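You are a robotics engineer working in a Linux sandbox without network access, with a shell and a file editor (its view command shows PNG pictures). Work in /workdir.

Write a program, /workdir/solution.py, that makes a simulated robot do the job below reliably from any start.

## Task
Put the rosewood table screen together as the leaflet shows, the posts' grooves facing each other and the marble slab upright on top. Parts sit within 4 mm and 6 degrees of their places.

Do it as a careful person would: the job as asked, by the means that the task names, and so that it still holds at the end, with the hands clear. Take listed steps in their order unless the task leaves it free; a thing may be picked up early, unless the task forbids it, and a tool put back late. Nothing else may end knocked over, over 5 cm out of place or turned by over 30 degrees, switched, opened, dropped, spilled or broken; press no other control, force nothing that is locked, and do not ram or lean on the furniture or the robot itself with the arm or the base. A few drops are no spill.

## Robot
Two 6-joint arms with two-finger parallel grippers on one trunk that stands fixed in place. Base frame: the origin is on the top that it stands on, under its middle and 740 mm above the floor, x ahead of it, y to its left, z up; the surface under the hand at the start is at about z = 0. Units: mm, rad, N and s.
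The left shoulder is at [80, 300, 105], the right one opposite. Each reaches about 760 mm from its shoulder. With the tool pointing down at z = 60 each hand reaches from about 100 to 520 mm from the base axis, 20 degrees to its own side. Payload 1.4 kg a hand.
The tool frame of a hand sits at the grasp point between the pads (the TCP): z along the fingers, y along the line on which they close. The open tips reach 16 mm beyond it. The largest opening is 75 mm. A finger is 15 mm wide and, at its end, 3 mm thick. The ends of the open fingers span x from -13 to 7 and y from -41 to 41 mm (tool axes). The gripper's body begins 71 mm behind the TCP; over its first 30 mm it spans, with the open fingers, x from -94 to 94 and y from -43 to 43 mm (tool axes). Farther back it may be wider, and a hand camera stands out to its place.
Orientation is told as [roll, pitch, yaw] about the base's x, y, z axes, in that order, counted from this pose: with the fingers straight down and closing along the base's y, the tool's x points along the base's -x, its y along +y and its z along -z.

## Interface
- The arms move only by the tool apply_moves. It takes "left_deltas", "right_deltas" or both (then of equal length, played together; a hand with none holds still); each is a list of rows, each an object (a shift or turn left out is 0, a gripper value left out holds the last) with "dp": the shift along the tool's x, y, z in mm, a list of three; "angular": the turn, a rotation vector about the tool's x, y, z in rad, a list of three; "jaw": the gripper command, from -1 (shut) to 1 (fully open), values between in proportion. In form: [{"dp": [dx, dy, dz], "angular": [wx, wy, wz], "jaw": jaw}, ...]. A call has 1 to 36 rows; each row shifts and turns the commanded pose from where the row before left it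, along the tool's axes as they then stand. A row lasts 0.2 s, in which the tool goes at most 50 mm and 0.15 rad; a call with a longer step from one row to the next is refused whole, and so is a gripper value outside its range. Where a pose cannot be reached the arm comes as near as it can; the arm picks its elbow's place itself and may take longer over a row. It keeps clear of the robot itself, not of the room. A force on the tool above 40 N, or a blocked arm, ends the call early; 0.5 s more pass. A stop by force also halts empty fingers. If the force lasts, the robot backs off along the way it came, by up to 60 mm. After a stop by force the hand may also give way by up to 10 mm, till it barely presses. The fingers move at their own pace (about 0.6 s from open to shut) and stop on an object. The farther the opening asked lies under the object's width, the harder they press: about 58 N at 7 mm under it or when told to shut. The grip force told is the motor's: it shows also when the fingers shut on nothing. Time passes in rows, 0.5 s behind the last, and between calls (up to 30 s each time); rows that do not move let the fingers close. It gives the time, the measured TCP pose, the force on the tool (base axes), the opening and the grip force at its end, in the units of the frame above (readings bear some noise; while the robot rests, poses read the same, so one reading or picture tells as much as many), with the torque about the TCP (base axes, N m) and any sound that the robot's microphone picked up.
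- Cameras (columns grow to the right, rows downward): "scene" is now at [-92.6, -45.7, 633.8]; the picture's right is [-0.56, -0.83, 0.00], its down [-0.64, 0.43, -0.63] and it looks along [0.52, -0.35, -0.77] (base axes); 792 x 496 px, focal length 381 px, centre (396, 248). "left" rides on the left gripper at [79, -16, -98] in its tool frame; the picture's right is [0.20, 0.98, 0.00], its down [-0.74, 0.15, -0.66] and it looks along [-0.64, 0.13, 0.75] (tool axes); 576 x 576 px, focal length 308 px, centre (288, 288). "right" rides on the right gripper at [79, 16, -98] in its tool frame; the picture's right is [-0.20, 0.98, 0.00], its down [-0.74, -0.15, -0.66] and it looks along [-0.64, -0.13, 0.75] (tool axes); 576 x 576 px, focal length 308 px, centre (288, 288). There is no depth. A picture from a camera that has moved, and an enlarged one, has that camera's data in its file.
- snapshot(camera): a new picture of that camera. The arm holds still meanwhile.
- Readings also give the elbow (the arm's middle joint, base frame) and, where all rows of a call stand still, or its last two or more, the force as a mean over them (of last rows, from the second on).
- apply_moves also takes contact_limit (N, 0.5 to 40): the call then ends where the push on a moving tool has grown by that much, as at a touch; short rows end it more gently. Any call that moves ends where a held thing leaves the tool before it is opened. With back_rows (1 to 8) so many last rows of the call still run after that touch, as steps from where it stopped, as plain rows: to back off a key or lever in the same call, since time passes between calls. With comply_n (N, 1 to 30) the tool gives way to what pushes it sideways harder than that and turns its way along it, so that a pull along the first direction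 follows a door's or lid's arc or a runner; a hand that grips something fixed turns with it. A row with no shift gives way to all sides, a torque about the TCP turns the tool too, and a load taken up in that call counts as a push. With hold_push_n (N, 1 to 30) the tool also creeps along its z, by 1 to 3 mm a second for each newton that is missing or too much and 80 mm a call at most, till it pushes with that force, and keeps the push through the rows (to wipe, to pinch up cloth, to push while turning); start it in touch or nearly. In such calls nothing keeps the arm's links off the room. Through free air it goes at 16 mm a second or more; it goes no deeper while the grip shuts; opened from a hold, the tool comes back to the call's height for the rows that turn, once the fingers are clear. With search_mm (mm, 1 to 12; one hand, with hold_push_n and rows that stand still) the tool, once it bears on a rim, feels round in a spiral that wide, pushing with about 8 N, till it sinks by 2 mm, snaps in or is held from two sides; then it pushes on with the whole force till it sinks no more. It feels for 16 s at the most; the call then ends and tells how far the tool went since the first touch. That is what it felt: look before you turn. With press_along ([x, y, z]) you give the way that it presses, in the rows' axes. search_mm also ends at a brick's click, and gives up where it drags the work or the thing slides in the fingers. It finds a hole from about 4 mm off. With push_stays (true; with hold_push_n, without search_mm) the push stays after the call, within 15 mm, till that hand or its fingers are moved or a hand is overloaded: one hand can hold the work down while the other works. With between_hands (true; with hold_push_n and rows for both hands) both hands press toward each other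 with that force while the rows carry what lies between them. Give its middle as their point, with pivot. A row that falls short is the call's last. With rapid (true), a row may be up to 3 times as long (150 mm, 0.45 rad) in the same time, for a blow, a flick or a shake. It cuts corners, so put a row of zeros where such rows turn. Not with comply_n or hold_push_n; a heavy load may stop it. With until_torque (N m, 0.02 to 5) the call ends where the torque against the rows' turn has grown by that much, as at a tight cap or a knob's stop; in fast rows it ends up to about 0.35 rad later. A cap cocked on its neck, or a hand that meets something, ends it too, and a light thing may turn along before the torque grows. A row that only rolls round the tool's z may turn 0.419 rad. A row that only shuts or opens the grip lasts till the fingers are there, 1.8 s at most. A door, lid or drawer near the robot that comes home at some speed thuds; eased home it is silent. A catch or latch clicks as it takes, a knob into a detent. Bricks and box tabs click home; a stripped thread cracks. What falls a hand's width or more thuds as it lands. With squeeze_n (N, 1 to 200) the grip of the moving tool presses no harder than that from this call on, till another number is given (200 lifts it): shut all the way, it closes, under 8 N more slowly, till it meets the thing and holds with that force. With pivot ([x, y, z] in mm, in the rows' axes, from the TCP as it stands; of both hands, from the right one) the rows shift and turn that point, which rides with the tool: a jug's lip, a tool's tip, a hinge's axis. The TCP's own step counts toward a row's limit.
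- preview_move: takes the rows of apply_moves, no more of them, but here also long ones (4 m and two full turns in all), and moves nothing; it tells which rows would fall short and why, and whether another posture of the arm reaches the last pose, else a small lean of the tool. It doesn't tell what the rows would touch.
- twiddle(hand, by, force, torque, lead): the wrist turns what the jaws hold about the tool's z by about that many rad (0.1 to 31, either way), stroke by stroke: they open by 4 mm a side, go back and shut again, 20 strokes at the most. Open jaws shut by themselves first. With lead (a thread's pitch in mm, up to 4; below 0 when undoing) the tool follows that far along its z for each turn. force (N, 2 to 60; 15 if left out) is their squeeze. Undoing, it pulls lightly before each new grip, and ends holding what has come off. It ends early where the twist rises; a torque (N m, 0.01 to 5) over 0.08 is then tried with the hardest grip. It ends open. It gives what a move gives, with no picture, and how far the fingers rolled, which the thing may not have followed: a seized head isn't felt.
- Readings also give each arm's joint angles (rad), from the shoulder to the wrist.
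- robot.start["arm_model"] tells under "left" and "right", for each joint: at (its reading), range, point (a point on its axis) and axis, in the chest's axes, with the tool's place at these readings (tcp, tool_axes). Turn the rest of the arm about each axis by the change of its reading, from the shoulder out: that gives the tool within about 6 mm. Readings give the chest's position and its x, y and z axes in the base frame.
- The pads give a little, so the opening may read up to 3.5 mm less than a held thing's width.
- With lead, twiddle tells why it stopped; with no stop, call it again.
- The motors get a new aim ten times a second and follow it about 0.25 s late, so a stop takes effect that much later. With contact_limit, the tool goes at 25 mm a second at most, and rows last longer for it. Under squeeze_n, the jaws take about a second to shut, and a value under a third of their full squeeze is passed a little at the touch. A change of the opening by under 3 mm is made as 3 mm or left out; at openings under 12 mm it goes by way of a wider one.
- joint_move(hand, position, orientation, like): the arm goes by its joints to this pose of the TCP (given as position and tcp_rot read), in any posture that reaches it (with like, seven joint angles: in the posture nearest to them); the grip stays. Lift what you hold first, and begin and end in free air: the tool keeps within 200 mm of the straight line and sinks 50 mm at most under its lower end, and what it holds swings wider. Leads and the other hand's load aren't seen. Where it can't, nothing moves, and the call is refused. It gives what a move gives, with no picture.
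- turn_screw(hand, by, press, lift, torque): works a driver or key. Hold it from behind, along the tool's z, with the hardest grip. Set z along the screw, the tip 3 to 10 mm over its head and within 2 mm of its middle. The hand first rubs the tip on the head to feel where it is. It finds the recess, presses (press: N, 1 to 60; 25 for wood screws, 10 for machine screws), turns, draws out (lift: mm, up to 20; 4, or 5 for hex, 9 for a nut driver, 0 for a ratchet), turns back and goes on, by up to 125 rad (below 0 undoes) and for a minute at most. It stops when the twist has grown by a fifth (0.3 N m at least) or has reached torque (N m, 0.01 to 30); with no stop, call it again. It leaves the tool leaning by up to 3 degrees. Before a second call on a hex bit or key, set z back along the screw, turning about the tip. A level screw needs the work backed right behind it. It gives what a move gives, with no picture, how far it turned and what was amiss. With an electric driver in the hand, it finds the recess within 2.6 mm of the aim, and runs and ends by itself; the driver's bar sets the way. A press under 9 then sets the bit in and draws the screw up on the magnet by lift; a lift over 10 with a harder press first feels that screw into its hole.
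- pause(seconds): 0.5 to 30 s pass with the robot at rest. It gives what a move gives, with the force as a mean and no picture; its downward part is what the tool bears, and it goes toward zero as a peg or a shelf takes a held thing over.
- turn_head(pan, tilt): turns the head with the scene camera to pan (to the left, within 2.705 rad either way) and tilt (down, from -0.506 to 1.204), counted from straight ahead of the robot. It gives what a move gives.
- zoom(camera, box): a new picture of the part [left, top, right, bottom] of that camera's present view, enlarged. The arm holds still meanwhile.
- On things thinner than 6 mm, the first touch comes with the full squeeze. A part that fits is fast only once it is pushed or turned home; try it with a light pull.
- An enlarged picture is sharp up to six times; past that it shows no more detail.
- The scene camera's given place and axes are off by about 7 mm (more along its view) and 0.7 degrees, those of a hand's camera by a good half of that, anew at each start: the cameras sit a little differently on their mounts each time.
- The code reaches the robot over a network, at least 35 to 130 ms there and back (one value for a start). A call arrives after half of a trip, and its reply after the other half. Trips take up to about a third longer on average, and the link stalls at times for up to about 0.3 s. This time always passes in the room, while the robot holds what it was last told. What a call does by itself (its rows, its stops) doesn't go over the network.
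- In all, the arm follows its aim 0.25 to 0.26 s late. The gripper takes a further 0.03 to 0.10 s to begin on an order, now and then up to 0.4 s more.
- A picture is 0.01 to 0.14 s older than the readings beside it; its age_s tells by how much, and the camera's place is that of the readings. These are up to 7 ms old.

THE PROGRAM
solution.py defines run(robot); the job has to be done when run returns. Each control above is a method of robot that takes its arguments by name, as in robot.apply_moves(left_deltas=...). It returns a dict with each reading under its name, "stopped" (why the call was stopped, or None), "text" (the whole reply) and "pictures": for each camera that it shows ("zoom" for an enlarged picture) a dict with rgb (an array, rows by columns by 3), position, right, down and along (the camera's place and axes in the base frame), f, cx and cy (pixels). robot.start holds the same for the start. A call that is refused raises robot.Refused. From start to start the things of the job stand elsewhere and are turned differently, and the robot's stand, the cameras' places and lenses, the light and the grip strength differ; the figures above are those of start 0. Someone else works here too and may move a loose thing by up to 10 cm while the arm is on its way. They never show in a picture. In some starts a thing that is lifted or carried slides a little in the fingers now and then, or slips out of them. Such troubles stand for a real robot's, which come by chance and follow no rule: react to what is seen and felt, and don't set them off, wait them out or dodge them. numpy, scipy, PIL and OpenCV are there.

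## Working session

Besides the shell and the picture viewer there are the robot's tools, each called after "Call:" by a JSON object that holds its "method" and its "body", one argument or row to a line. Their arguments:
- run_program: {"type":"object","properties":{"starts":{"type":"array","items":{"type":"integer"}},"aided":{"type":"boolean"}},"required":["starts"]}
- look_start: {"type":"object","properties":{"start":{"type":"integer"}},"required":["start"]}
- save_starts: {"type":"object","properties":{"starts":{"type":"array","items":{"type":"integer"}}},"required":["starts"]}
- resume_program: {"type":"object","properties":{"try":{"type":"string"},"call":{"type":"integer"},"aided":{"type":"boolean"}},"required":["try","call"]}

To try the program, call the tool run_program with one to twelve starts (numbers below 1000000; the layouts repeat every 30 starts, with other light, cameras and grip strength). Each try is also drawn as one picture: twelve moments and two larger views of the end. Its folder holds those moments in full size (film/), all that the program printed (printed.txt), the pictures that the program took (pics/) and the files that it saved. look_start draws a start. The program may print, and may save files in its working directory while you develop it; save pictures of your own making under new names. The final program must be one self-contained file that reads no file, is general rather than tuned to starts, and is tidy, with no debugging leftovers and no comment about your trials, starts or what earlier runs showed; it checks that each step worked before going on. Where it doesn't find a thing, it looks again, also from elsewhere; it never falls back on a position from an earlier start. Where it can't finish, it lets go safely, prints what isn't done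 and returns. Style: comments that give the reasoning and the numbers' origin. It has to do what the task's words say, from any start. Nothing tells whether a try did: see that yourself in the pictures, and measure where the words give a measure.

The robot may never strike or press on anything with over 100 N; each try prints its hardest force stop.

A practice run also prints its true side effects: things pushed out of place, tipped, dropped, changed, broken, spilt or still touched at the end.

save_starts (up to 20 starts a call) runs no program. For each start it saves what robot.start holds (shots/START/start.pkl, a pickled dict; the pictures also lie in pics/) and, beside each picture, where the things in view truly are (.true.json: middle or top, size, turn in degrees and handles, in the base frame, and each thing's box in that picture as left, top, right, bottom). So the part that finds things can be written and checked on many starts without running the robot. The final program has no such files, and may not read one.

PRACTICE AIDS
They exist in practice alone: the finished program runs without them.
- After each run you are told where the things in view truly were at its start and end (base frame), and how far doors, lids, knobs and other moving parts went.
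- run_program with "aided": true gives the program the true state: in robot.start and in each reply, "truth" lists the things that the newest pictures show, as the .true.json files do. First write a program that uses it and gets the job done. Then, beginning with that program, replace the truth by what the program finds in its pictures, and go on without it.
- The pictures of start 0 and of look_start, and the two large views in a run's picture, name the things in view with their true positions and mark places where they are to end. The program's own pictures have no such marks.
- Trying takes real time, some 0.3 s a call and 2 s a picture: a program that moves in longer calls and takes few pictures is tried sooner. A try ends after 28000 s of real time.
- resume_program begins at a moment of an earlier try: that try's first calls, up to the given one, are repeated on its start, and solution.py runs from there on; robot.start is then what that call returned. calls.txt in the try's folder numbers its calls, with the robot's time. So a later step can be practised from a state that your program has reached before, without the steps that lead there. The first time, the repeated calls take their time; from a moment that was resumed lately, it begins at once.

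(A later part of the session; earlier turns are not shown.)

```bash
cd /workdir; cat src/h_arm.py; cat src/c_body.py; cat dev/t5.py; cat dev/dbg.py
```

```text
# ---------------------------------------------------------------------------------------------
# Moving an arm
# ---------------------------------------------------------------------------------------------

MOST_ROWS = 36
CREEP = 3.0            # mm a row; at this even pace the joints' friction stays the same
RUN_UP = 12.0          # mm of such motion after which the friction has settled
# N mm per rad, from pressing on the table.  The wrist is little more than a hinge.
STIFFNESS = np.array([80e3, 80e3, 80e3, 8e3, 8e3, 8e3])
# rad by which friction holds each joint short of its aim, and more for each N m that it bears;
# from moving the joints to and fro.
FRICTION = np.array([4, 3, 4, 5, 5, 5]) / 1000
FRICTION_PER_TORQUE = np.array([0, 1.2, 0.3, 0, 0, 0]) / 1000


class Arm:
    """Goals are true poses of the tool.  The aim sent to the motors differs from the goal by the
    believed error of the readings, and by a lead that makes up for friction and sag."""

    def __init__(self, robot, belief, side):
        self.robot, self.belief, self.side, self.nominal = robot, belief, side, NOMINAL[side]
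        self.mirror = np.array([-1, 1, 1, 1, -1, -1]) if side == 'left' else np.ones(6)
        self.squeezing = False
        self.restart(robot.start)
        # At the start the fingertips are within some millimetres of where they are read.
        belief.observe(None, side, self.aim, np.diag([1, 1, 1, 0, 0, 0]) / 4.0 ** 2)

    def reading(self, reply):
        rotation = Rotation.from_euler('xyz', reply[f'{self.side}_tcp_rot']).as_matrix()
        return make_pose(rotation, reply[f'{self.side}_position']) @ FINGERS_DOWN

    def restart(self, reply):
        """At the start, after a stop and after falling short, the robot aims at where the arm is."""
        self.aim = self.reading(reply)
        self.note(reply)
        self.goal, self.heading, self.lead = self.joints(), np.zeros(6), np.zeros(6)

    def note(self, reply):
        """Take in a reply.  Joint and tool readings bear separate noise, so both are used."""
        told = np.array(reply[f'{self.side}_joint angles'])
        told = self.mirror * np.r_[told[[0, 1, 3, 4]], np.pi / 2 - told[5], -told[6]]
        solved = self.nominal.joints(self.reading(reply))
        self.note_joints(told if np.isnan(solved).any() else (told + solved) / 2,
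                         reply[f'{self.side}_gripper_width'])

    def note_joints(self, joints, opening):
        self.belief.read_arm(self.side, joints, self.nominal.joints(self.aim), opening)

    def pose(self):
        return self.belief.pose(self.side)

    def joints(self):
        return self.belief.joints[self.side]

    def opening(self):
        return self.belief.opening[self.side]

    def check(self, reply):
        if reply['stopped']:
            self.restart(reply)
            raise Trouble(f"the {self.side} arm was {reply['stopped']}")
        if 'short by' in reply['text']:
            self.restart(reply)
        self.note(reply)

    def play(self, rows):
        self.check(self.robot.apply_moves(**{f'{self.side}_deltas': rows}))

    def anchor(self):
        """Rows only add to the robot's own aim, which is not told; a joint move sets it outright."""
        q = self.goal * self.mirror
        with contextlib.suppress(self.robot.Refused):
            self.check(self.robot.joint_move(
                hand=self.side, position=self.aim[:3, 3].tolist(),
                orientation=Rotation.from_matrix((self.aim @ FINGERS_DOWN)[:3, :3]).as_euler('xyz').tolist(),
                like=[q[0], q[1], 0.0, q[2], q[3], np.pi / 2 - q[4], -q[5]]))

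    def set_opening(self, opening):
        self.squeezing = opening == 0
        self.play([{'jaw': 2 * opening / WIDEST - 1}])

    def bracing(self, q, newtons, point):
        """The lead with which this point of the tool pushes straight up, without moving."""
        links = self.nominal.links(q)
        point = links[-1][:3] @ [*point, 1]
        return newtons / STIFFNESS * [np.cross(link[:3, axis], point - link[:3, 3])[2]
                                      for link, axis in zip(links, JOINT_AXES)]

    def follow(self, way, push=0.0, point=(0, 0, 0)):
        """Lead the joints through these readings, one to a row, and push a point of the tool down."""
        aims = [self.aim]
        for q in way:
            # Friction changes sides as soon as a joint turns back.
            self.heading, self.goal = np.clip(self.heading + (q - self.goal) / 0.002, -1, 1), q
            friction = FRICTION + FRICTION_PER_TORQUE * np.abs(self.belief.torques(self.side, q))
            q = (q + self.lead + friction * self.heading
                 + self.bracing(q, *self.belief.load[self.side]) - self.bracing(q, push, point))
            aim = self.nominal.tool(np.clip(q, JOINT_LOW + 0.005, JOINT_HIGH - 0.005))
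            aims.extend(straight(aims[-1], aim, 45.0, 0.145))
        motions = [untwist(inverse(a) @ b).tolist() for a, b in zip(aims, aims[1:])]
        for first in range(0, len(motions), MOST_ROWS):
            self.aim = aims[:first + MOST_ROWS + 1][-1]
            self.play([{'dp': motion[:3], 'angular': motion[3:]} for motion in motions[first:first + MOST_ROWS]])

    def joints_for(self, goal):
        """What the joints will read when the tool is truly at the goal."""
        q = self.joints()
        for _ in range(2):
            q = self.belief.linkage(self.side, q).joints(goal)
            if slack(q) < -0.02:
                raise Trouble(f'a pose is out of reach of the {self.side} arm')
        return q

    def line(self, goals, step=CREEP, push=0.0, point=(0, 0, 0)):
        """Go straight to one goal or through several, at this many mm a row, pushing a point down."""
        corners = [self.goal, *map(self.joints_for, np.reshape(goals, (-1, 4, 4)))]
        way = []
        for a, b in zip(corners, corners[1:]):
            poses = straight(self.nominal.tool(a), self.nominal.tool(b), step, step / 100)
            way += [*self.nominal.joints(poses[:-1]), b]
        self.follow([q for q in way if np.isfinite(q).all()], push, point)

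    def swing(self, corners):
        """Go through these joint readings, all joints evenly; only for free air."""
        self.lead = np.zeros(6)
        for corner in corners:
            self.follow(self.nominal.between(self.goal, corner, 30))
        self.anchor()

    def rear(self):
        """Raise the hand by some 40 mm with the shoulder alone, which is always within reach."""
        self.follow(self.nominal.between(self.goal, self.goal - [0, 0.12, 0, 0, 0, 0], 8))

    def travel(self, space, q, skin, margins):
        """Go round the obstacles to these joint angles, keeping the widest margin that allows it."""
        for margin in margins:
            corners = space.route(self.joints(), q, skin, margin)
            if corners:
                self.swing(corners)
                return True
        return False

    def miss(self, goal, point=(0, 0, 0)):
        """From where this point of the tool is, to where it should be."""
        return (goal - self.pose())[:3] @ [*point, 1]

    def learn(self, goal, share=1.0):
        """Add a share of what the joints fall short of the goal to the lead."""
        self.lead = np.clip(self.lead + share * (self.joints_for(goal) - self.joints()), -0.06, 0.06)

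    def settle(self, goal, back, tolerance, point=(0, 0, 0)):
        """Come to the goal from the direction `back`, until the point is true across that direction.

        Friction is known only roughly.  Arriving just as the arm will go on makes what is left of
        it repeat, so that the lead can take it out.  Every move also scatters by up to 1 mm, so
        later rounds count for less.
        """
        far = np.inf
        for share in (1.0, 0.7, 0.5, 0.5):
            self.line([shift(*RUN_UP * unit(back)) @ goal, goal])
            miss = self.miss(goal, point)
            before, far = far, np.linalg.norm(miss)
            if far > max(6.0, 0.7 * before):
                self.lead = np.zeros(6)
                raise Trouble(f'the {self.side} arm is held back')
            close = np.linalg.norm(np.cross(miss, unit(back))) < tolerance and far < 2 * tolerance
            self.learn(goal, 0.5 if close else share)
            if close:
                return


# ---------------------------------------------------------------------------------------------
# The robot's body.  Link lengths and joint ranges are those of robot.start["arm_model"]; the
# angles here are counted as yaw, shoulder, elbow, wrist pitch, wrist side and roll.
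# ---------------------------------------------------------------------------------------------

SIDES = ('right', 'left')
WIDEST = 75.0
JOINT_LOW = np.array([-2.58, -1.536, 0.035, -1.536, -1.536, -2.059])
JOINT_HIGH = np.array([2.58, 2.059, 3.054, 1.536, 1.536, 2.059])
JOINT_AXES = (Z, Y, Y, Y, X, Z)
SHOULDER, UPPER_ARM, FOREARM, WRIST_DROP = (20.0, 105.0), 264.0, (245.0, 60.0), 74.0
WRIST_TO_TCP = np.array([44.0, 0, 166.25])
PARKED = np.array([0, -0.35, 1.4, 1.4, 0, 0])    # drawn in, with the hand 300 mm up
FINGERS_DOWN = turn(Y, np.pi)    # the tool's orientation at roll, pitch and yaw 0


class Linkage:
    """An arm's kinematics, given where its base stands and what its joint readings are off by.

    Joint readings `q` and poses may also be arrays of them.
    """

    def __init__(self, side, base, offsets=0.0):
        self.side, self.base, self.offsets = side, base, offsets

    def links(self, q):
        """Poses of turret, upper arm, forearm, the three wrist links and the tool."""
        q = q + self.offsets
        turret = self.base @ turn(Z, q[..., 0])
        upper = turret @ shift(SHOULDER[0], 0, SHOULDER[1]) @ turn(Y, q[..., 1])
        fore = upper @ shift(z=UPPER_ARM) @ turn(Y, q[..., 2] - np.pi / 2)
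        pitch = fore @ shift(FOREARM[0], 0, FOREARM[1]) @ turn(Y, q[..., 3] - np.pi / 2)
        sway = pitch @ shift(z=-WRIST_DROP) @ turn(X, q[..., 4])
        roll = sway @ turn(Z, q[..., 5])
        return turret, upper, fore, pitch, sway, roll, roll @ FINGERS_DOWN @ shift(*WRIST_TO_TCP)

    def tool(self, q):
        return self.links(q)[-1]

    def joints(self, pose):
        """Joint readings for a pose of the tool; NaN where it is too near or too far."""
        pose = inverse(self.base) @ pose
        rotation = pose[..., :3, :3]
        x, y, z = np.moveaxis(pose[..., :3, 3] - rotation @ WRIST_TO_TCP, -1, 0)
        yaw = np.arctan2(y, x)
        cos, sin = np.cos(yaw)[..., None], np.sin(yaw)[..., None]
        outward = cos * rotation[..., 0, :] + sin * rotation[..., 1, :]
        sideways = cos * rotation[..., 1, :] - sin * rotation[..., 0, :]
        sway = np.arcsin(np.clip(sideways[..., 2], -1, 1))
        pitch = np.arctan2(-outward[..., 2], -rotation[..., 2, 2])
        roll = np.arctan2(-sideways[..., 0], sideways[..., 1])
        out = np.hypot(x, y) - SHOULDER[0] + WRIST_DROP * np.sin(pitch)
        up = z - SHOULDER[1] + WRIST_DROP * np.cos(pitch)
        fore, span = np.hypot(*FOREARM), np.hypot(out, up)
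        # Nearly stretched, or with the wrist close to the turret's axis, the arm is hard to steer.
        span = np.where((span < 0.985 * (UPPER_ARM + fore)) & (np.hypot(x, y) > 110), span, np.nan)
        at_shoulder = np.clip((UPPER_ARM ** 2 + span ** 2 - fore ** 2) / (2 * UPPER_ARM * span), -1, 1)
        at_elbow = np.clip((UPPER_ARM ** 2 + fore ** 2 - span ** 2) / (2 * UPPER_ARM * fore), -1, 1)
        shoulder = np.arctan2(out, up) - np.arccos(at_shoulder)
        elbow = np.pi - np.arccos(at_elbow) + np.arctan2(FOREARM[1], FOREARM[0])
        return np.stack([yaw, shoulder, elbow, pitch + np.pi - shoulder - elbow, sway, roll], -1) - self.offsets

    def between(self, start, goal, step, angle=0.12):
        """Joints from start (left out) to goal, so close that the tool keeps to step and angle."""
        tools = self.tool(np.linspace(start, goal, 11))
        gaps = np.array([gap(a, b) for a, b in zip(tools, tools[1:])])
        return np.linspace(start, goal, int(10 * (gaps / [step, angle]).max()) + 2)[1:]

    def guarded(self, q, margin):
        """For each row of q, whether the hand comes within the margin of where the robot holds it back.

        The robot keeps it off its own body, going by the readings.  The sizes are fitted to some
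        300 poses at which preview_move begins to refuse, and are good to about 5 mm.
        """
        nominal = NOMINAL[self.side]
        near = (q[:, 2] > 2.1) | (q[:, 0] * np.sign(nominal.base[1, 3]) < -1.0)    # folded, or turned inward
        links = nominal.links(q[near])
        hand = apply(links[-1], hand_skin(self.side, 40)[::7])
        x, y, z = np.moveaxis((hand - links[1][:, None, :3, 3]) @ links[1][:, :3, :3], 2, 0)
        gaps = [(np.hypot(x, z) - 42, np.abs(y) - 38), (np.hypot(x, y) - 38, np.abs(z - 115) - 115)]    # upper arm
        x, y, z = np.moveaxis(hand - nominal.base[:3, 3], 2, 0)
        gaps += [(np.maximum(x - 40, np.abs(y) - 100), z - 57), (np.hypot(x, y) - 45, z - 75)]    # turret
        x, y, z = np.moveaxis(hand, 2, 0)
        gaps += [(np.hypot(x, y) - 54, z - 52), (np.hypot(x, y) - 36, z - 100)]    # trunk
        near[near] = np.any([(np.maximum(*pair) < margin).any(1) for pair in gaps], 0)
        return near

    def bodies(self, q, opening):
        """The moving bodies with their poses in the base frame."""
        links = self.links(q)
        return ([(body, links[-1] @ pose) for body, pose in hand_bodies(self.side, opening)]
                + [(body, links[link]) for link, body in LINKS.items()])


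NOMINAL = {'right': Linkage('right', shift(60, -300)), 'left': Linkage('left', shift(60, 300))}


def slack(q):
    """Angle to the nearest end of a joint's range; negative where the pose is out of reach."""
    return np.nan_to_num(np.minimum(q - JOINT_LOW, JOINT_HIGH - q).min(-1), nan=-1.0)


def leaning(azimuth, tilt, roll=0):
    """Tool whose fingers point down and, by the tilt, toward the azimuth (all in degrees).

    With roll 0 the camera is on the side opposite the azimuth: the low side, if tilt > 0.
    """
    return turn(Z, azimuth * DEG) @ turn(Y, -tilt * DEG) @ FINGERS_DOWN @ turn(Z, roll * DEG)


def finger_body(sign):
    """A finger in the tool frame, shut; from sections (z, x of the sloping back edge, thickness)."""
    pieces = (((17, -13, 3), (-10, -40, 9), (-28, -58, 16)),
              ((-28, -58, 16), (-44, -80, 32), (-50, -95, 33), (-60, -95, 33)))
    return Body([np.vstack([box((back, 6), (0, sign * thick), [z]) for z, back, thick in sections])
                 for sections in pieces], 5)


def camera_body(y):
    stalk = np.vstack([box([-20], (-4, 4), (-121, -111)), box([84], (y - 5, y + 5), (-109, -99))])
    return Body([stalk, rod((85, -105), 14.5, Y, (y - 12, y + 12))], 6)


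# Outlines of the hand and the links, measured in pictures and rounded outward.
FINGERS = {sign: finger_body(sign) for sign in (1, -1)}
PALM = Body([box((-95, 6), (-43, 43), (-75, -55)), box((-95, -70), (-14, 14), (-100, -75)),
             rod((-44, 0), 32, Z, (-190, -75))], 8)
CAMERAS = {'right': camera_body(17.5), 'left': camera_body(-17.5)}
TURRET = Body([rod((0, 0), 50, Z, (0, 140)), box((-32, 42), (-102, 102), (0, 8))], 30)
TRUNK = Body([rod((-5, 0), 58, Z, (0, 40)), rod((-15, 0), 45, Z, (0, 300))], 30)
LINKS = {1: Body([rod((0, 0), 38, Z, (-30, 230)), rod((0, UPPER_ARM), 44, Y, (-48, 48))], 25),
         2: Body([np.vstack([box((-25, 40), (-45, 45), (0, 80)), box([110], (-40, 40), (30, 90))]),
                  rod((0, FOREARM[1]), 34, X, (110, 280))], 25),
         3: Body([box((-38, 38), (-40, 40), (-74, 36)), rod((0, -WRIST_DROP), 37, X, (-40, 88))], 20)}


def hand_bodies(side, opening):
    """The bodies of a hand with their poses in the tool frame."""
    return ([(finger, shift(y=sign * opening / 2)) for sign, finger in FINGERS.items()]
            + [(PALM, np.eye(4)), (CAMERAS[side], np.eye(4))])


@functools.lru_cache(None)
def hand_skin(side, opening):
    return np.vstack([apply(pose, body.skin) for body, pose in hand_bodies(side, opening)])


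import time,sys
from core import *
import k0,pickle;from lay import *
def world(s,seed=0):
    r=pickle.load(open(f'/workdir/shots/{s}/start.pkl','rb'));P=poses(s)
    if 'post2' not in P: P['post2']=shift(280,-430,0)@turn(Z,1.5)@RESTS['post'][0]
    if 'leaflet1' not in P:
        c=P['stand'][:2,3];P['leaflet1']=shift({19:385,7:500,16:480,12:450,22:440}.get(s,470),c[1])@turn(Z,-np.pi/2)
    q={h:NOMINAL[h].joints(k0.read(r,h)) for h in SIDES};parked={h:np.r_[q[h][0],PARKED[1:]] for h in SIDES}
    reach=np.vstack([apply(T,b.corners) for h in SIDES for qq in (q[h],parked[h]) for b,T in NOMINAL[h].bodies(qq,75)])
    room=Room(Belief(),parked,reach);room.widen(P)
    for h in SIDES: room.parked[h]=room.farther_out(h)
    return P,room
def desc(m):
    g=m.grasp.pose;h=m.goal@g;return f"{m.name}:{m.side[0]}"+(f">({m.goal[0,3]:.0f},{m.goal[1,3]:.0f},{np.degrees(np.arctan2(m.goal[1,0],m.goal[0,0])):.0f})" if not m.seat else '')+f"t{np.degrees(np.arccos(min(1,-h[2,2]))):.0f}"+(f"d{m.drop}" if m.drop else '')
def play(s,stop=99):
    P,room=world(s);standing={};filled=set();out=[];t=time.time();n=0
    for it in range(22):
        if len(filled)==9: break
        pl=Planner(room,P,standing,filled,[])
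        if it==stop: return pl
        m=pl.next_move(n<4)
        if m is None: out.append(f'STUCK{it}');break
        out.append(desc(m))
        if m.name=='stand': P=pl.moved('stand',m.goal).scene;n+=1
        else:
            P={**P,m.name:m.goal}
            if m.seat:
                standing[m.seat]=m.name;L=inverse(P['stand'])@m.goal
                if min(gap(L,SEATS[m.seat]@y)[1] for y in SYMMETRIES[kind_of(m.name)])<.1: filled.add(m.seat)
    import resource;print(s,'%.0fs %dMB'%(time.time()-t,resource.getrusage(0).ru_maxrss/1e3),len(out),' '.join(out).replace('bracket','b').replace('post','p').replace('stand','S'),flush=True)
    return pl
if __name__=='__main__':
  for s in map(int,sys.argv[1:]): play(s)

# ======================= development appendix =======================
import pickle as _pk, time as _tm, traceback as _tb, base64 as _b64, zlib as _zl, sys as _sys
np.set_printoptions(precision=1, suppress=True, linewidth=220)
_LOG = open('log.txt', 'w'); _S = dict(calls=0, n=0, t0=_tm.time(), truth=None, t=0, pics=0)
OPT = dict(overlay=True, maxsteps=99)
def L(*a): print(f"[{_S['calls']}]", *a, file=_LOG, flush=True)
_print = print
def P(*a): _print(*a, flush=True); L('##', *a)
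def print(*a, **k): _print(*a, **k) if k else P(f"c{_S['calls']}", *a)
def tw(T): return untwist(T) * [1, 1, 1, 1 / DEG, 1 / DEG, 1 / DEG]
class _Robot:
    def __init__(s, r): s.r = r; s.start = r.start; s.Refused = r.Refused
    def __getattr__(s, n):
        f = getattr(s.r, n)
        def g(**k):
            _S['calls'] += 1; r = f(**k); _S['t'] = r.get('t', _S['t'])
            if n in ('zoom', 'snapshot'): _S['pics'] += 1
            if r.get('truth'): _S['truth'] = r['truth']
            if 'short by' in r.get('text', ''): P('SHORT', _S['calls'], [l[:200] for l in r['text'].split('\n') if 'short by' in l][:1])
            if r.get('stopped'): L('## STOP', n, r['stopped'])
            _S['last'] = r if 'right_ft_force' in r else _S.get('last')
            for key in r:
                if 'sound' in key and r[key]: P('SOUND', r[key])
            return r
        return g
def _overlay(view, members, pose, others, text, size=400):
    edges, _ = visible_edges(view, members, pose, others)
    px = view.project(apply(pose, edges.points)); im = (255 * (view.rgb / 255) ** 0.7).astype(np.uint8)
    if len(px): lo = px.min(0) - 25; hi = px.max(0) + 25; c = (lo + hi) / 2; h = max(hi - lo) / 2
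    else: c = view.size / 2; h = max(view.size) / 2
    s = size / (2 * h); M = np.array([[s, 0, size / 2 - s * c[0]], [0, s, size / 2 - s * c[1]]])
    im = cv2.warpAffine(im, M, (size, size), flags=cv2.INTER_CUBIC)
    for p, w in zip(px, edges.weights):
        q = M @ [*p, 1]; cv2.circle(im, (int(round(q[0])), int(round(q[1]))), 0, (0, 255, 0) if w == 1 else (0, 255, 255), 1)
    cv2.putText(im, text, (3, 12), 0, 0.42, (255, 255, 0), 1)
    return im
_OV = []
def _wrap(cls, name):
    def deco(f):
        o = getattr(cls, name); setattr(cls, name, lambda s, *a, **k: f(o, s, *a, **k))
    return deco
@_wrap(Eyes, 'fit')
def _(o, s, view, name, *a, **k):
    f = o(s, view, name, *a, **k); _S.setdefault('fits', []).append((name, f, s.belief.relative(view.camera, name)[0], s.model(view, name))); return f
def _report(view, res, taken=None):
    fits = _S.pop('fits', []); good = [x for x in fits if x[1]]
    if not good: return
    name, f, exp, (mem, oth) = max(good, key=lambda x: x[1].support if res == 'id' or str(res).startswith('risen') else 2 * (x[1] is taken) + (x is fits[0]))
    txt = f"{len(_OV)} c{_S['calls']} {view.camera[0]} {name} {res}{'-MOVED' if taken else ''} " + '/'.join(f'{x[1].support:.2f}' for x in good) + f' sh{f.shown:.2f}'
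    L('  fit', txt, 'f', round(view.focal), tw(inverse(exp) @ f.pose))
    _OV.append(cv2.imencode('.jpg', _overlay(view, mem, f.pose, oth, txt)[..., ::-1], [1, 90])[1])
@_wrap(Eyes, 'recognise')
def _(o, s, view, name, *a, **k):
    _S.pop('fits', None); _S['taken'] = None; r = o(s, view, name, *a, **k); _report(view, r, _S['taken']); return r
_outdoes = outdoes
def outdoes(view, a, b):
    r = _outdoes(view, a, b)
    if r: _S['taken'] = a
    return r
_slide_of = slide_of
def slide_of(*a):
    r = _slide_of(*a)
    if r: L('## slab slid', r)
    return r
@_wrap(Job, 'progress')
def _(o, s):
    r = o(s)
    if s.belief.parent.get('slab') == 'stand' and _S.get('prog') != _S['calls']:
        _S['prog'] = _S['calls']; L('## offsets', *[f"{n}{(s.belief.local[n] @ [*shape_of(n).centre, 1] - SEATS[k] @ [*shape_of(n).centre, 1])[:3]}" for k, n in r[0].items() if kind_of(n) in ('post', 'slab')])
    return r
@_wrap(Eyes, 'credit')
def _(o, s, view, name, fit):
    r = o(s, view, name, fit); L(f'    credit {name} support {fit.support:.2f} match {_S["match"]:.2f} size {fit.edges.weights.sum():.0f} -> {r:.0f}'); return r
_colour_match = colour_match
def colour_match(*a):
    _S['match'] = _colour_match(*a); return _S['match']
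@_wrap(Eyes, 'view')
def _(o, s, *a, **k):
    _S['view'] = o(s, *a, **k); return _S['view']
@_wrap(Eyes, 'identify')
def _(o, s, *a, **k):
    _S.pop('fits', None); r = o(s, *a, **k); _report(_S['view'], 'id'); return r
_OBS = []
@_wrap(Belief, 'observe')
def _(o, s, observer, name, measured, information):
    if observer: _OBS.append(dict(call=_S['calls'], observer=observer, name=name, measured=measured, information=information, parent=s.parent[name], local=s.local[name], cam=s.local[observer],
                     head=s.local.get('head'), joints=dict(s.joints), lag=dict(s.lag), load=dict(s.load)))
    return o(s, observer, name, measured, information)
@_wrap(Arm, 'learn')
def _(o, s, goal, *a):
    L('    learn miss', s.miss(goal), 'lead', s.lead * 1000); return o(s, goal, *a)
@_wrap(Job, 'rub')
def _(o, s, arm, hand, point, hop, radius):
    m = arm.miss(hand, point); r = o(s, arm, hand, point, hop, radius); L('## rub', np.abs(radius).max().round(1), m, '->', arm.miss(hand, point)); _S['seq'][-1] += '*'; return r
@_wrap(Arm, 'line')
def _(o, s, goals, *a, **k):
    r = o(s, goals, *a, **k); g = np.reshape(goals, (-1, 4, 4))[-1]
    L('   line to', g[:3, 3], 'miss', s.miss(g), 'F', np.array(_S['last'][s.side + '_ft_force']), 'w', round(s.opening(), 1)); return r
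@_wrap(Arm, 'settle')
def _(o, s, goal, back, tol, point=(0, 0, 0)):
    r = o(s, goal, back, tol, point); L('   settled', s.miss(goal, point), 'rot', tw(inverse(s.pose()) @ goal)[3:], 'F', np.array(_S['last'][s.side + '_ft_force'])); return r
@_wrap(Arm, 'swing')
def _(o, s, q):
    r = o(s, q); q = q[-1]; L('   swing', s.side, q.round(2).tolist(), 'err mrad', (q - s.joints()) * 1000); return r
@_wrap(Arm, 'set_opening')
def _(o, s, w):
    r = o(s, w); L('   jaw', w, '->', s.opening()); return r
def _desc(m):
    h = m.goal @ m.grasp.pose
    return f"{m.name}:{m.side[0]} -> {m.seat or (m.goal[:2, 3].round().tolist(), round(np.degrees(np.arctan2(m.goal[1, 0], m.goal[0, 0]))))} tilt {np.degrees(np.arccos(min(1,-h[2, 2]))):.0f} drop {m.drop}"
@_wrap(Planner, 'next_move')
def _(o, s, *a, **k):
    t = _tm.time(); m = o(s, *a, **k)
    L(f"## c{_S['calls']} {_tm.time() - _S['t0']:.0f}s plan({_tm.time() - t:.0f}s)", m and _desc(m)); m and L('ways', m.ways); _S.setdefault('seq', []).append(m and m.name[0] + m.name[-1] + m.side[0] + ('' if m.seat else '>')); return m
@_wrap(Job, 'take_stock')
def _(o, s):
    if s.troubles > OPT.get('maxtroubles', 4): raise SystemError('max troubles')
    L('## take stock'); return o(s)
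@_wrap(Job, 'way_down')
def _(o, s, name, spot):
    r = o(s, name, spot)
    if spot.parent == 'stand' and kind_of(name) in BARS: L('   tops', *[(s.belief.local[p] @ [4, 0, 125, 1])[:2] for p in s.posts()])
    return r
@_wrap(Eyes, 'has_risen')
def _(o, s, cam, name):
    _S.pop('fits', None); r = o(s, cam, name); _report(_S['view'], f'risen{r}'); return r
@_wrap(Job, 'step')
def _(o, s):
    _S['n'] += 1
    if _S['n'] > OPT['maxsteps'] or s.troubles > OPT.get('maxtroubles', 4): raise SystemError('max steps')
    _save(s, f"state_{_S['calls']}.pkl")
    for n, T in s.belief.scene().items(): L('  at', n, (T @ [*shape_of(n).centre, 1])[:3], 'rel', tw(s.belief.local[n]))
    return o(s)
class _Pk(_pk.Pickler):
    def persistent_id(s, o):
        if isinstance(o, _Robot): return 'robot'
        if isinstance(o, np.ndarray) and o.ndim == 3 and o.size > 300000: return 'img'
        if isinstance(o, type) and o.__name__ in globals() and globals()[o.__name__] is o and o.__module__ == Job.__module__: return 'cls' + o.__name__
def _dump(o):
    if isinstance(o, _Robot): return ('@robot',)
    if isinstance(o, Belief) and _S.get('inb'): return ('@belief',)
    if type(o).__name__ in ('Job', 'Belief', 'Arm', 'Eyes', 'View', 'Room'):
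        return ('@obj', type(o).__name__, {k: [] if k == 'failed' else _dump(v) for k, v in vars(o).items() if k not in ('rgb', 'channels', 'robot', 'belief', 'arms', 'nominal')})
    if isinstance(o, dict): return {k: _dump(v) if k != 'failed' else [] for k, v in o.items()}
    return o
def _load(o):
    if isinstance(o, tuple) and o and isinstance(o[0], str) and o[0] == '@obj':
        x = object.__new__(globals()[o[1]]); x.__dict__.update({k: _load(v) for k, v in o[2].items()}); return x
    if isinstance(o, dict): return {k: _load(v) for k, v in o.items()}
    return o
def _save(job, path):
    try: _pk.dump(dict(job=_dump(job), belief=_dump(job.belief), arms=_dump(job.arms), calls=_S['calls']), open(path, 'wb'))
    except Exception as e: P('save failed', repr(e))
def _restore(d, robot, job=None):
    d = _load(d); j = d['job']
    if job is not None: job.__dict__.update(vars(j)); j = job
    j.belief = d['belief']; j.arms = d['arms']; _S['calls'] = d['calls']
    for x in (j.eyes, *j.arms.values()): x.robot = robot; x.belief = j.belief
    j.eyes.arms = j.arms; j.robot = robot; j.room.belief = j.belief
    for k, a in j.arms.items():
        a.nominal = NOMINAL[k]
        if not hasattr(a, 'goal'): a.goal = a.nominal.joints(a.aim); a.heading = np.zeros(6); a.lead = np.zeros(6)
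        if np.isscalar(j.belief.load[k]): j.belief.load[k] = NO_LOAD
    return j
STATE = None
_run = run
def run(robot):
    R = _Robot(robot)
    globals().update({k: v for k, v in OPT.items() if k.isupper()})
    if STATE:
        d = _pk.loads(_zl.decompress(_b64.b64decode(STATE)))
        Job.__init__ = lambda s, r: _restore(d, r, s) and None
        Job.wake = lambda s: None
        if not OPT.get('stock'):
            _w, _t = Job.withdraw, Job.take_stock
            def _once(s): Job.withdraw, Job.take_stock = _w, _t
            Job.withdraw = lambda s: None; Job.take_stock = _once
    try: _run(R)
    except Exception as e: P('EXC', repr(e)); L(_tb.format_exc()); isinstance(e, (Trouble, SystemError)) or print(''.join(_tb.format_tb(e.__traceback__)[-2:])[-400:])
    _pk.dump(_OV, open('ov.pkl', 'wb')); _pk.dump(_OBS, open('obs.pkl', 'wb'))
    P(*_S.get('seq', [])); P(f"end calls {_S['calls']} pics {_S['pics']} real {_tm.time() - _S['t0']:.0f}s sim {_S['t']:.0f}s")
```

```bash
cd /workdir; sed -n 1,125p src/a_geometry.py; sed -n 1,125p src/b_parts.py
```

```text
"""Put the rosewood table screen together.

The leaflet's order is: stand, two posts, four brackets, panel, cross rail, marble slab.  Every
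joint has about 0.5 mm of play and a chamfer of about 1.5 mm, while the arms' readings are off by
up to 20 mm.  So the program
  - fits edge models of the parts to pictures, and feeds the fits to one Kalman filter that holds
    the poses of the parts together with the errors of the arms and cameras;
  - plans each step (arm, grasp, way) against a relief of the table, and shifts or turns the stand
    where the wrists could not reach a seat otherwise;
  - lets each part down by position alone: the arms are so soft that an aim a few millimetres
    below a touch presses with a few newtons;
  - looks at each result, and plans the next step from what it sees.

Units are mm, rad and N.  A pose is a 4 x 4 matrix; a twist is three shifts and a rotation vector.
"""
import contextlib
import functools
import itertools
from collections import namedtuple

import cv2
import numpy as np
from scipy.sparse.csgraph import dijkstra
from scipy.spatial import ConvexHull
from scipy.spatial.transform import Rotation

DEG = np.pi / 180
X, Y, Z = 0, 1, 2
UP = np.array([0.0, 0, 1])


class Trouble(Exception):
    """A step has gone wrong; what to do next has to be planned afresh."""


# ---------------------------------------------------------------------------------------------
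# Rigid motions
# ---------------------------------------------------------------------------------------------

def shift(x=0.0, y=0.0, z=0.0):
    """Pose of a pure shift; arrays give an array of poses."""
    place = np.stack(np.broadcast_arrays(x, y, z), -1)
    pose = np.tile(np.eye(4), place.shape[:-1] + (1, 1))
    pose[..., :3, 3] = place
    return pose


def turn(axis, angle):
    """Pose of a pure turn about a coordinate axis; an array gives an array of poses."""
    pose = np.tile(np.eye(4), np.shape(angle) + (1, 1))
    i, j = (axis + 1) % 3, (axis + 2) % 3
    pose[..., i, i] = pose[..., j, j] = np.cos(angle)
    pose[..., j, i] = np.sin(angle)
    pose[..., i, j] = -np.sin(angle)
    return pose


def make_pose(rotation, place=(0, 0, 0)):
    pose = np.eye(4)
    pose[:3, :3], pose[:3, 3] = rotation, place
    return pose


def twist(motion):
    return make_pose(cv2.Rodrigues(np.array(motion[3:], float))[0], motion[:3])


def untwist(pose):
    return np.r_[pose[:3, 3], Rotation.from_matrix(pose[:3, :3]).as_rotvec()]


def inverse(pose):
    return make_pose(pose[:3, :3].T, -pose[:3, :3].T @ pose[:3, 3])


def apply(pose, points):
    """The points moved by a pose, or by each of an array of poses."""
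    return points @ np.swapaxes(pose[..., :3, :3], -1, -2) + pose[..., None, :3, 3]


def adjoint(pose):
    """Matrix that carries a twist from the pose's own frame to its parent's."""
    rotation = pose[:3, :3]
    return np.block([[rotation, np.cross(pose[:3, 3], rotation.T).T], [np.zeros((3, 3)), rotation]])


def gap(a, b):
    """Distance and angle between two poses."""
    motion = untwist(inverse(a) @ b)
    return np.linalg.norm(motion[:3]), np.linalg.norm(motion[3:])


def straight(a, b, step, angle=0.1):
    """Poses on the straight way from a to b, without a, at most a step and an angle apart."""
    motion = untwist(inverse(a) @ b)
    count = int(max(np.linalg.norm(motion[:3]) / step, np.linalg.norm(motion[3:]) / angle)) + 1
    return np.array([a @ twist(motion * k / count) for k in range(1, count + 1)])


def unit(vectors):
    return vectors / (np.linalg.norm(vectors, axis=-1, keepdims=True) + 1e-12)


# ---------------------------------------------------------------------------------------------
# Shapes: unions of convex solids, each given by its corners
# ---------------------------------------------------------------------------------------------

def box(xs, ys, zs):
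    return np.array(list(itertools.product(xs, ys, zs)), float)


def prism(outline, axis, ends):
    return np.array([np.insert(np.array(p, float), axis, end) for end in ends for p in outline])


def rod(centre, radius, axis, ends):
    """Eight-sided stand-in for a cylinder."""
    angles = (np.arange(8) + 0.5) * np.pi / 4
    return prism(centre + radius * np.c_[np.cos(angles), np.sin(angles)], axis, ends)


def chamfered(half_x, half_y, zs, below=(0, 0), above=(0, 0)):
    """Upright bar whose ends are chamfered by (width, height)."""
    levels = {(zs[0], below[0]), (zs[0] + below[1], 0), (zs[1] - above[1], 0), (zs[1], above[0])}
    return np.vstack([box((cut - half_x, half_x - cut), (cut - half_y, half_y - cut), [z])
# ---------------------------------------------------------------------------------------------
# The kit.  All sizes were measured in enlarged pictures of the parts, to about 0.2 mm.
# ---------------------------------------------------------------------------------------------

FOOT_TOP = 27.6        # height of the stand's feet and beam
POST_X = 78.0          # centre mortises, from the middle of the stand
BRACKET_Y = 29.0       # outer mortises, from the middle of a foot
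POST_LENGTH = 125.0    # above the shoulder
TENON_X = 73.5         # ends of panel, rail and slab, from their middle
GROOVE_X = 74.0        # floors of the grooves, from the middle of the stand
PANEL_HEIGHT = 38.4
RAIL_HEIGHT = 16.0
SLAB_HEIGHT = 165.0
HOLDER_TOP = 20.8
SLOT_DEPTH = 14.8
LEAFLET_TOP = (135.0, 265.0)    # its upper edge, behind and above the lower one


def stand_shape():
    """x along the beam, origin on the table."""
    width = (64.1, 92.0)
    end = prism([(47.8, 0), (63.3, 0), (63.3, 9), (60.9, 16.7), (47.8, 24)], X, width)
    foot = [box(width, (-47.8, 47.8), (3.9, FOOT_TOP))]
    foot += both([end, box(width, (34.5, 47.8), (0, 3.9))], Y)
    beam = box((-64.1, 64.1), (-8.8, 8.8), (14, FOOT_TOP))
    mortises = [box((-6.25, 6.25), (-6.25, 6.25), (9, FOOT_TOP)) + [POST_X, 0, 0]]
    mortises += both([box((-4.25, 4.25), (-9.25, 9.25), (13, FOOT_TOP)) + [POST_X, BRACKET_Y, 0]], Y)
    return Shape(both(foot, X) + [beam], 'rosewood', holes=both(mortises, X))


def post_shape():
    """Upright, groove toward +x, origin at the shoulder above the square tenon."""
    length = (0, POST_LENGTH)
    return Shape([box((-9, 4), (-10, 10), length), *both([box((4, 9), (4.5, 10), length)], Y),
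                  chamfered(6, 6, (-18, 0), below=(1.5, 2))], 'rosewood')


def bracket_shape():
    """Upright, straight edge toward +x, origin at the shoulder above the tenon."""
    carved = [(-16.5, 0), (-17.5, 7), (-13.5, 14.5), (-5.8, 20.5), (-5.5, 31), (-2, 40), (6, 45),
              (7, 55), (11.5, 62), (17.9, 62.7)]
    slices = [prism([low, high, (18, high[1]), (18, low[1])], Y, (-4, 4))
              for low, high in zip(carved, carved[1:])]
    return Shape(slices + [chamfered(9, 4, (-14, 0), below=(1.3, 2))], 'boxwood')


def panel_shape():
    """x along it, origin under its middle (as for the rail and the slab)."""
    return Shape([chamfered(TENON_X, 4, (0, PANEL_HEIGHT), (1.3, 2.5), (1.3, 2.5))], 'boxwood')


def rail_shape():
    section = [(y * side, z) for side in (-1, 1) for y, z in ((7.8, 0), (9, 1.2), (9, 14.8), (7.8, 16))]
    return Shape([prism(section, X, (-68.2, 68.2)),
                  chamfered(TENON_X, 4, (0, RAIL_HEIGHT), (1.3, 2), (1.3, 2))], 'rosewood', rounded=[0])


def slab_shape():
    return Shape([box((-67.8, 67.8), (-7, 7), (0, SLAB_HEIGHT)),
                  chamfered(TENON_X, 4, (0, 70), below=(1.3, 2.5))], 'rosewood')


def holder_shape():
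    """x from the brackets toward the slab, origin on the table under the panel."""
    return Shape([box((-71.7, 64.6), (-86, 86), (0, HOLDER_TOP))], 'boxwood')


def leaflet_shape():
    """An easel, y away from the reader, origin under the middle of its front edge."""
    ridge = [np.multiply(LEAFLET_TOP, k / 6) for k in range(7)] + [(193, 0)]
    slices = [np.unique(prism([a, b, (b[0], 0), (a[0], 0)], X, (-210, 210)), axis=0)
              for a, b in zip(ridge, ridge[1:])]
    return Shape(slices, 'paper', step=8.0)


SHAPES = {'stand': stand_shape(), 'post': post_shape(), 'bracket': bracket_shape(),
          'panel': panel_shape(), 'rail': rail_shape(), 'slab': slab_shape(),
          'holder': holder_shape(), 'leaflet': leaflet_shape()}


def kind_of(name):
    """Things and seats of one kind are told apart by a number: 'post1', 'post2'."""
    return name.rstrip('0123456789')


def shape_of(name):
    return SHAPES[kind_of(name)]


# How things rest on the table, with the middle of their footprint over the origin.
# The first is how a thing is delivered or set down; the others, lying along x, come only of a fall.
RESTS = {'post': [shift(53.5, 0, 9 + roll % 2) @ turn(Y, -90 * DEG) @ turn(Z, roll * 90 * DEG) for roll in range(4)],
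         'bracket': [shift(z=14), *(shift(24, 0, 4) @ turn(Y, -90 * DEG) @ turn(Z, np.array([90, -90]) * DEG))],
         **{kind: [np.eye(4)] for kind in ('stand', 'rail', 'holder', 'leaflet')}}

# Where the parts stand in the holder as it is delivered.
SLOTS = {**{f'bracket{n + 1}': shift(-48, y, HOLDER_TOP) for n, y in enumerate((-60, -20, 20, 60))},
         'panel': shift(0, 0, 6) @ turn(Z, 90 * DEG), 'slab': shift(46.4, 0, 6) @ turn(Z, 90 * DEG)}

# Where they belong on the stand: grooves and straight edges face inward.
SEATS = {'post1': shift(POST_X, 0, FOOT_TOP) @ turn(Z, np.pi), 'post2': shift(-POST_X, 0, FOOT_TOP),
         **{f'bracket{n + 1}': shift(x * POST_X, y * BRACKET_Y, FOOT_TOP) @ turn(Z, -y * 90 * DEG)
            for n, (x, y) in enumerate(((1, 1), (-1, 1), (1, -1), (-1, -1)))},
         'panel': shift(z=FOOT_TOP), 'rail': shift(z=FOOT_TOP + PANEL_HEIGHT),
         'slab': shift(z=FOOT_TOP + PANEL_HEIGHT + RAIL_HEIGHT)}
BARS = ('panel', 'rail', 'slab')    # these slide down the posts' grooves
ORDER = ('post', 'bracket', *BARS)

# How far a part travels from the mouth of its mortise or grooves down to its seat.
TRAVEL = {'post': 18.0, 'bracket': 14.0, 'panel': POST_LENGTH, 'rail': POST_LENGTH - PANEL_HEIGHT,
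          'slab': POST_LENGTH - PANEL_HEIGHT - RAIL_HEIGHT}

# In N, from how far the arm sags under them.
WEIGHTS = {'stand': 2.5, 'post': 0.4, 'bracket': 0.1, 'panel': 0.4, 'rail': 0.4, 'slab': 3.0}

# Turns that leave a part as it was.
HALF_TURN = turn(Z, np.pi)
BOTH_WAYS = np.array([np.eye(4), HALF_TURN])
SYMMETRIES = {'post': BOTH_WAYS[:1], 'bracket': BOTH_WAYS[:1], 'panel': BOTH_WAYS, 'rail': BOTH_WAYS, 'slab': BOTH_WAYS}
```

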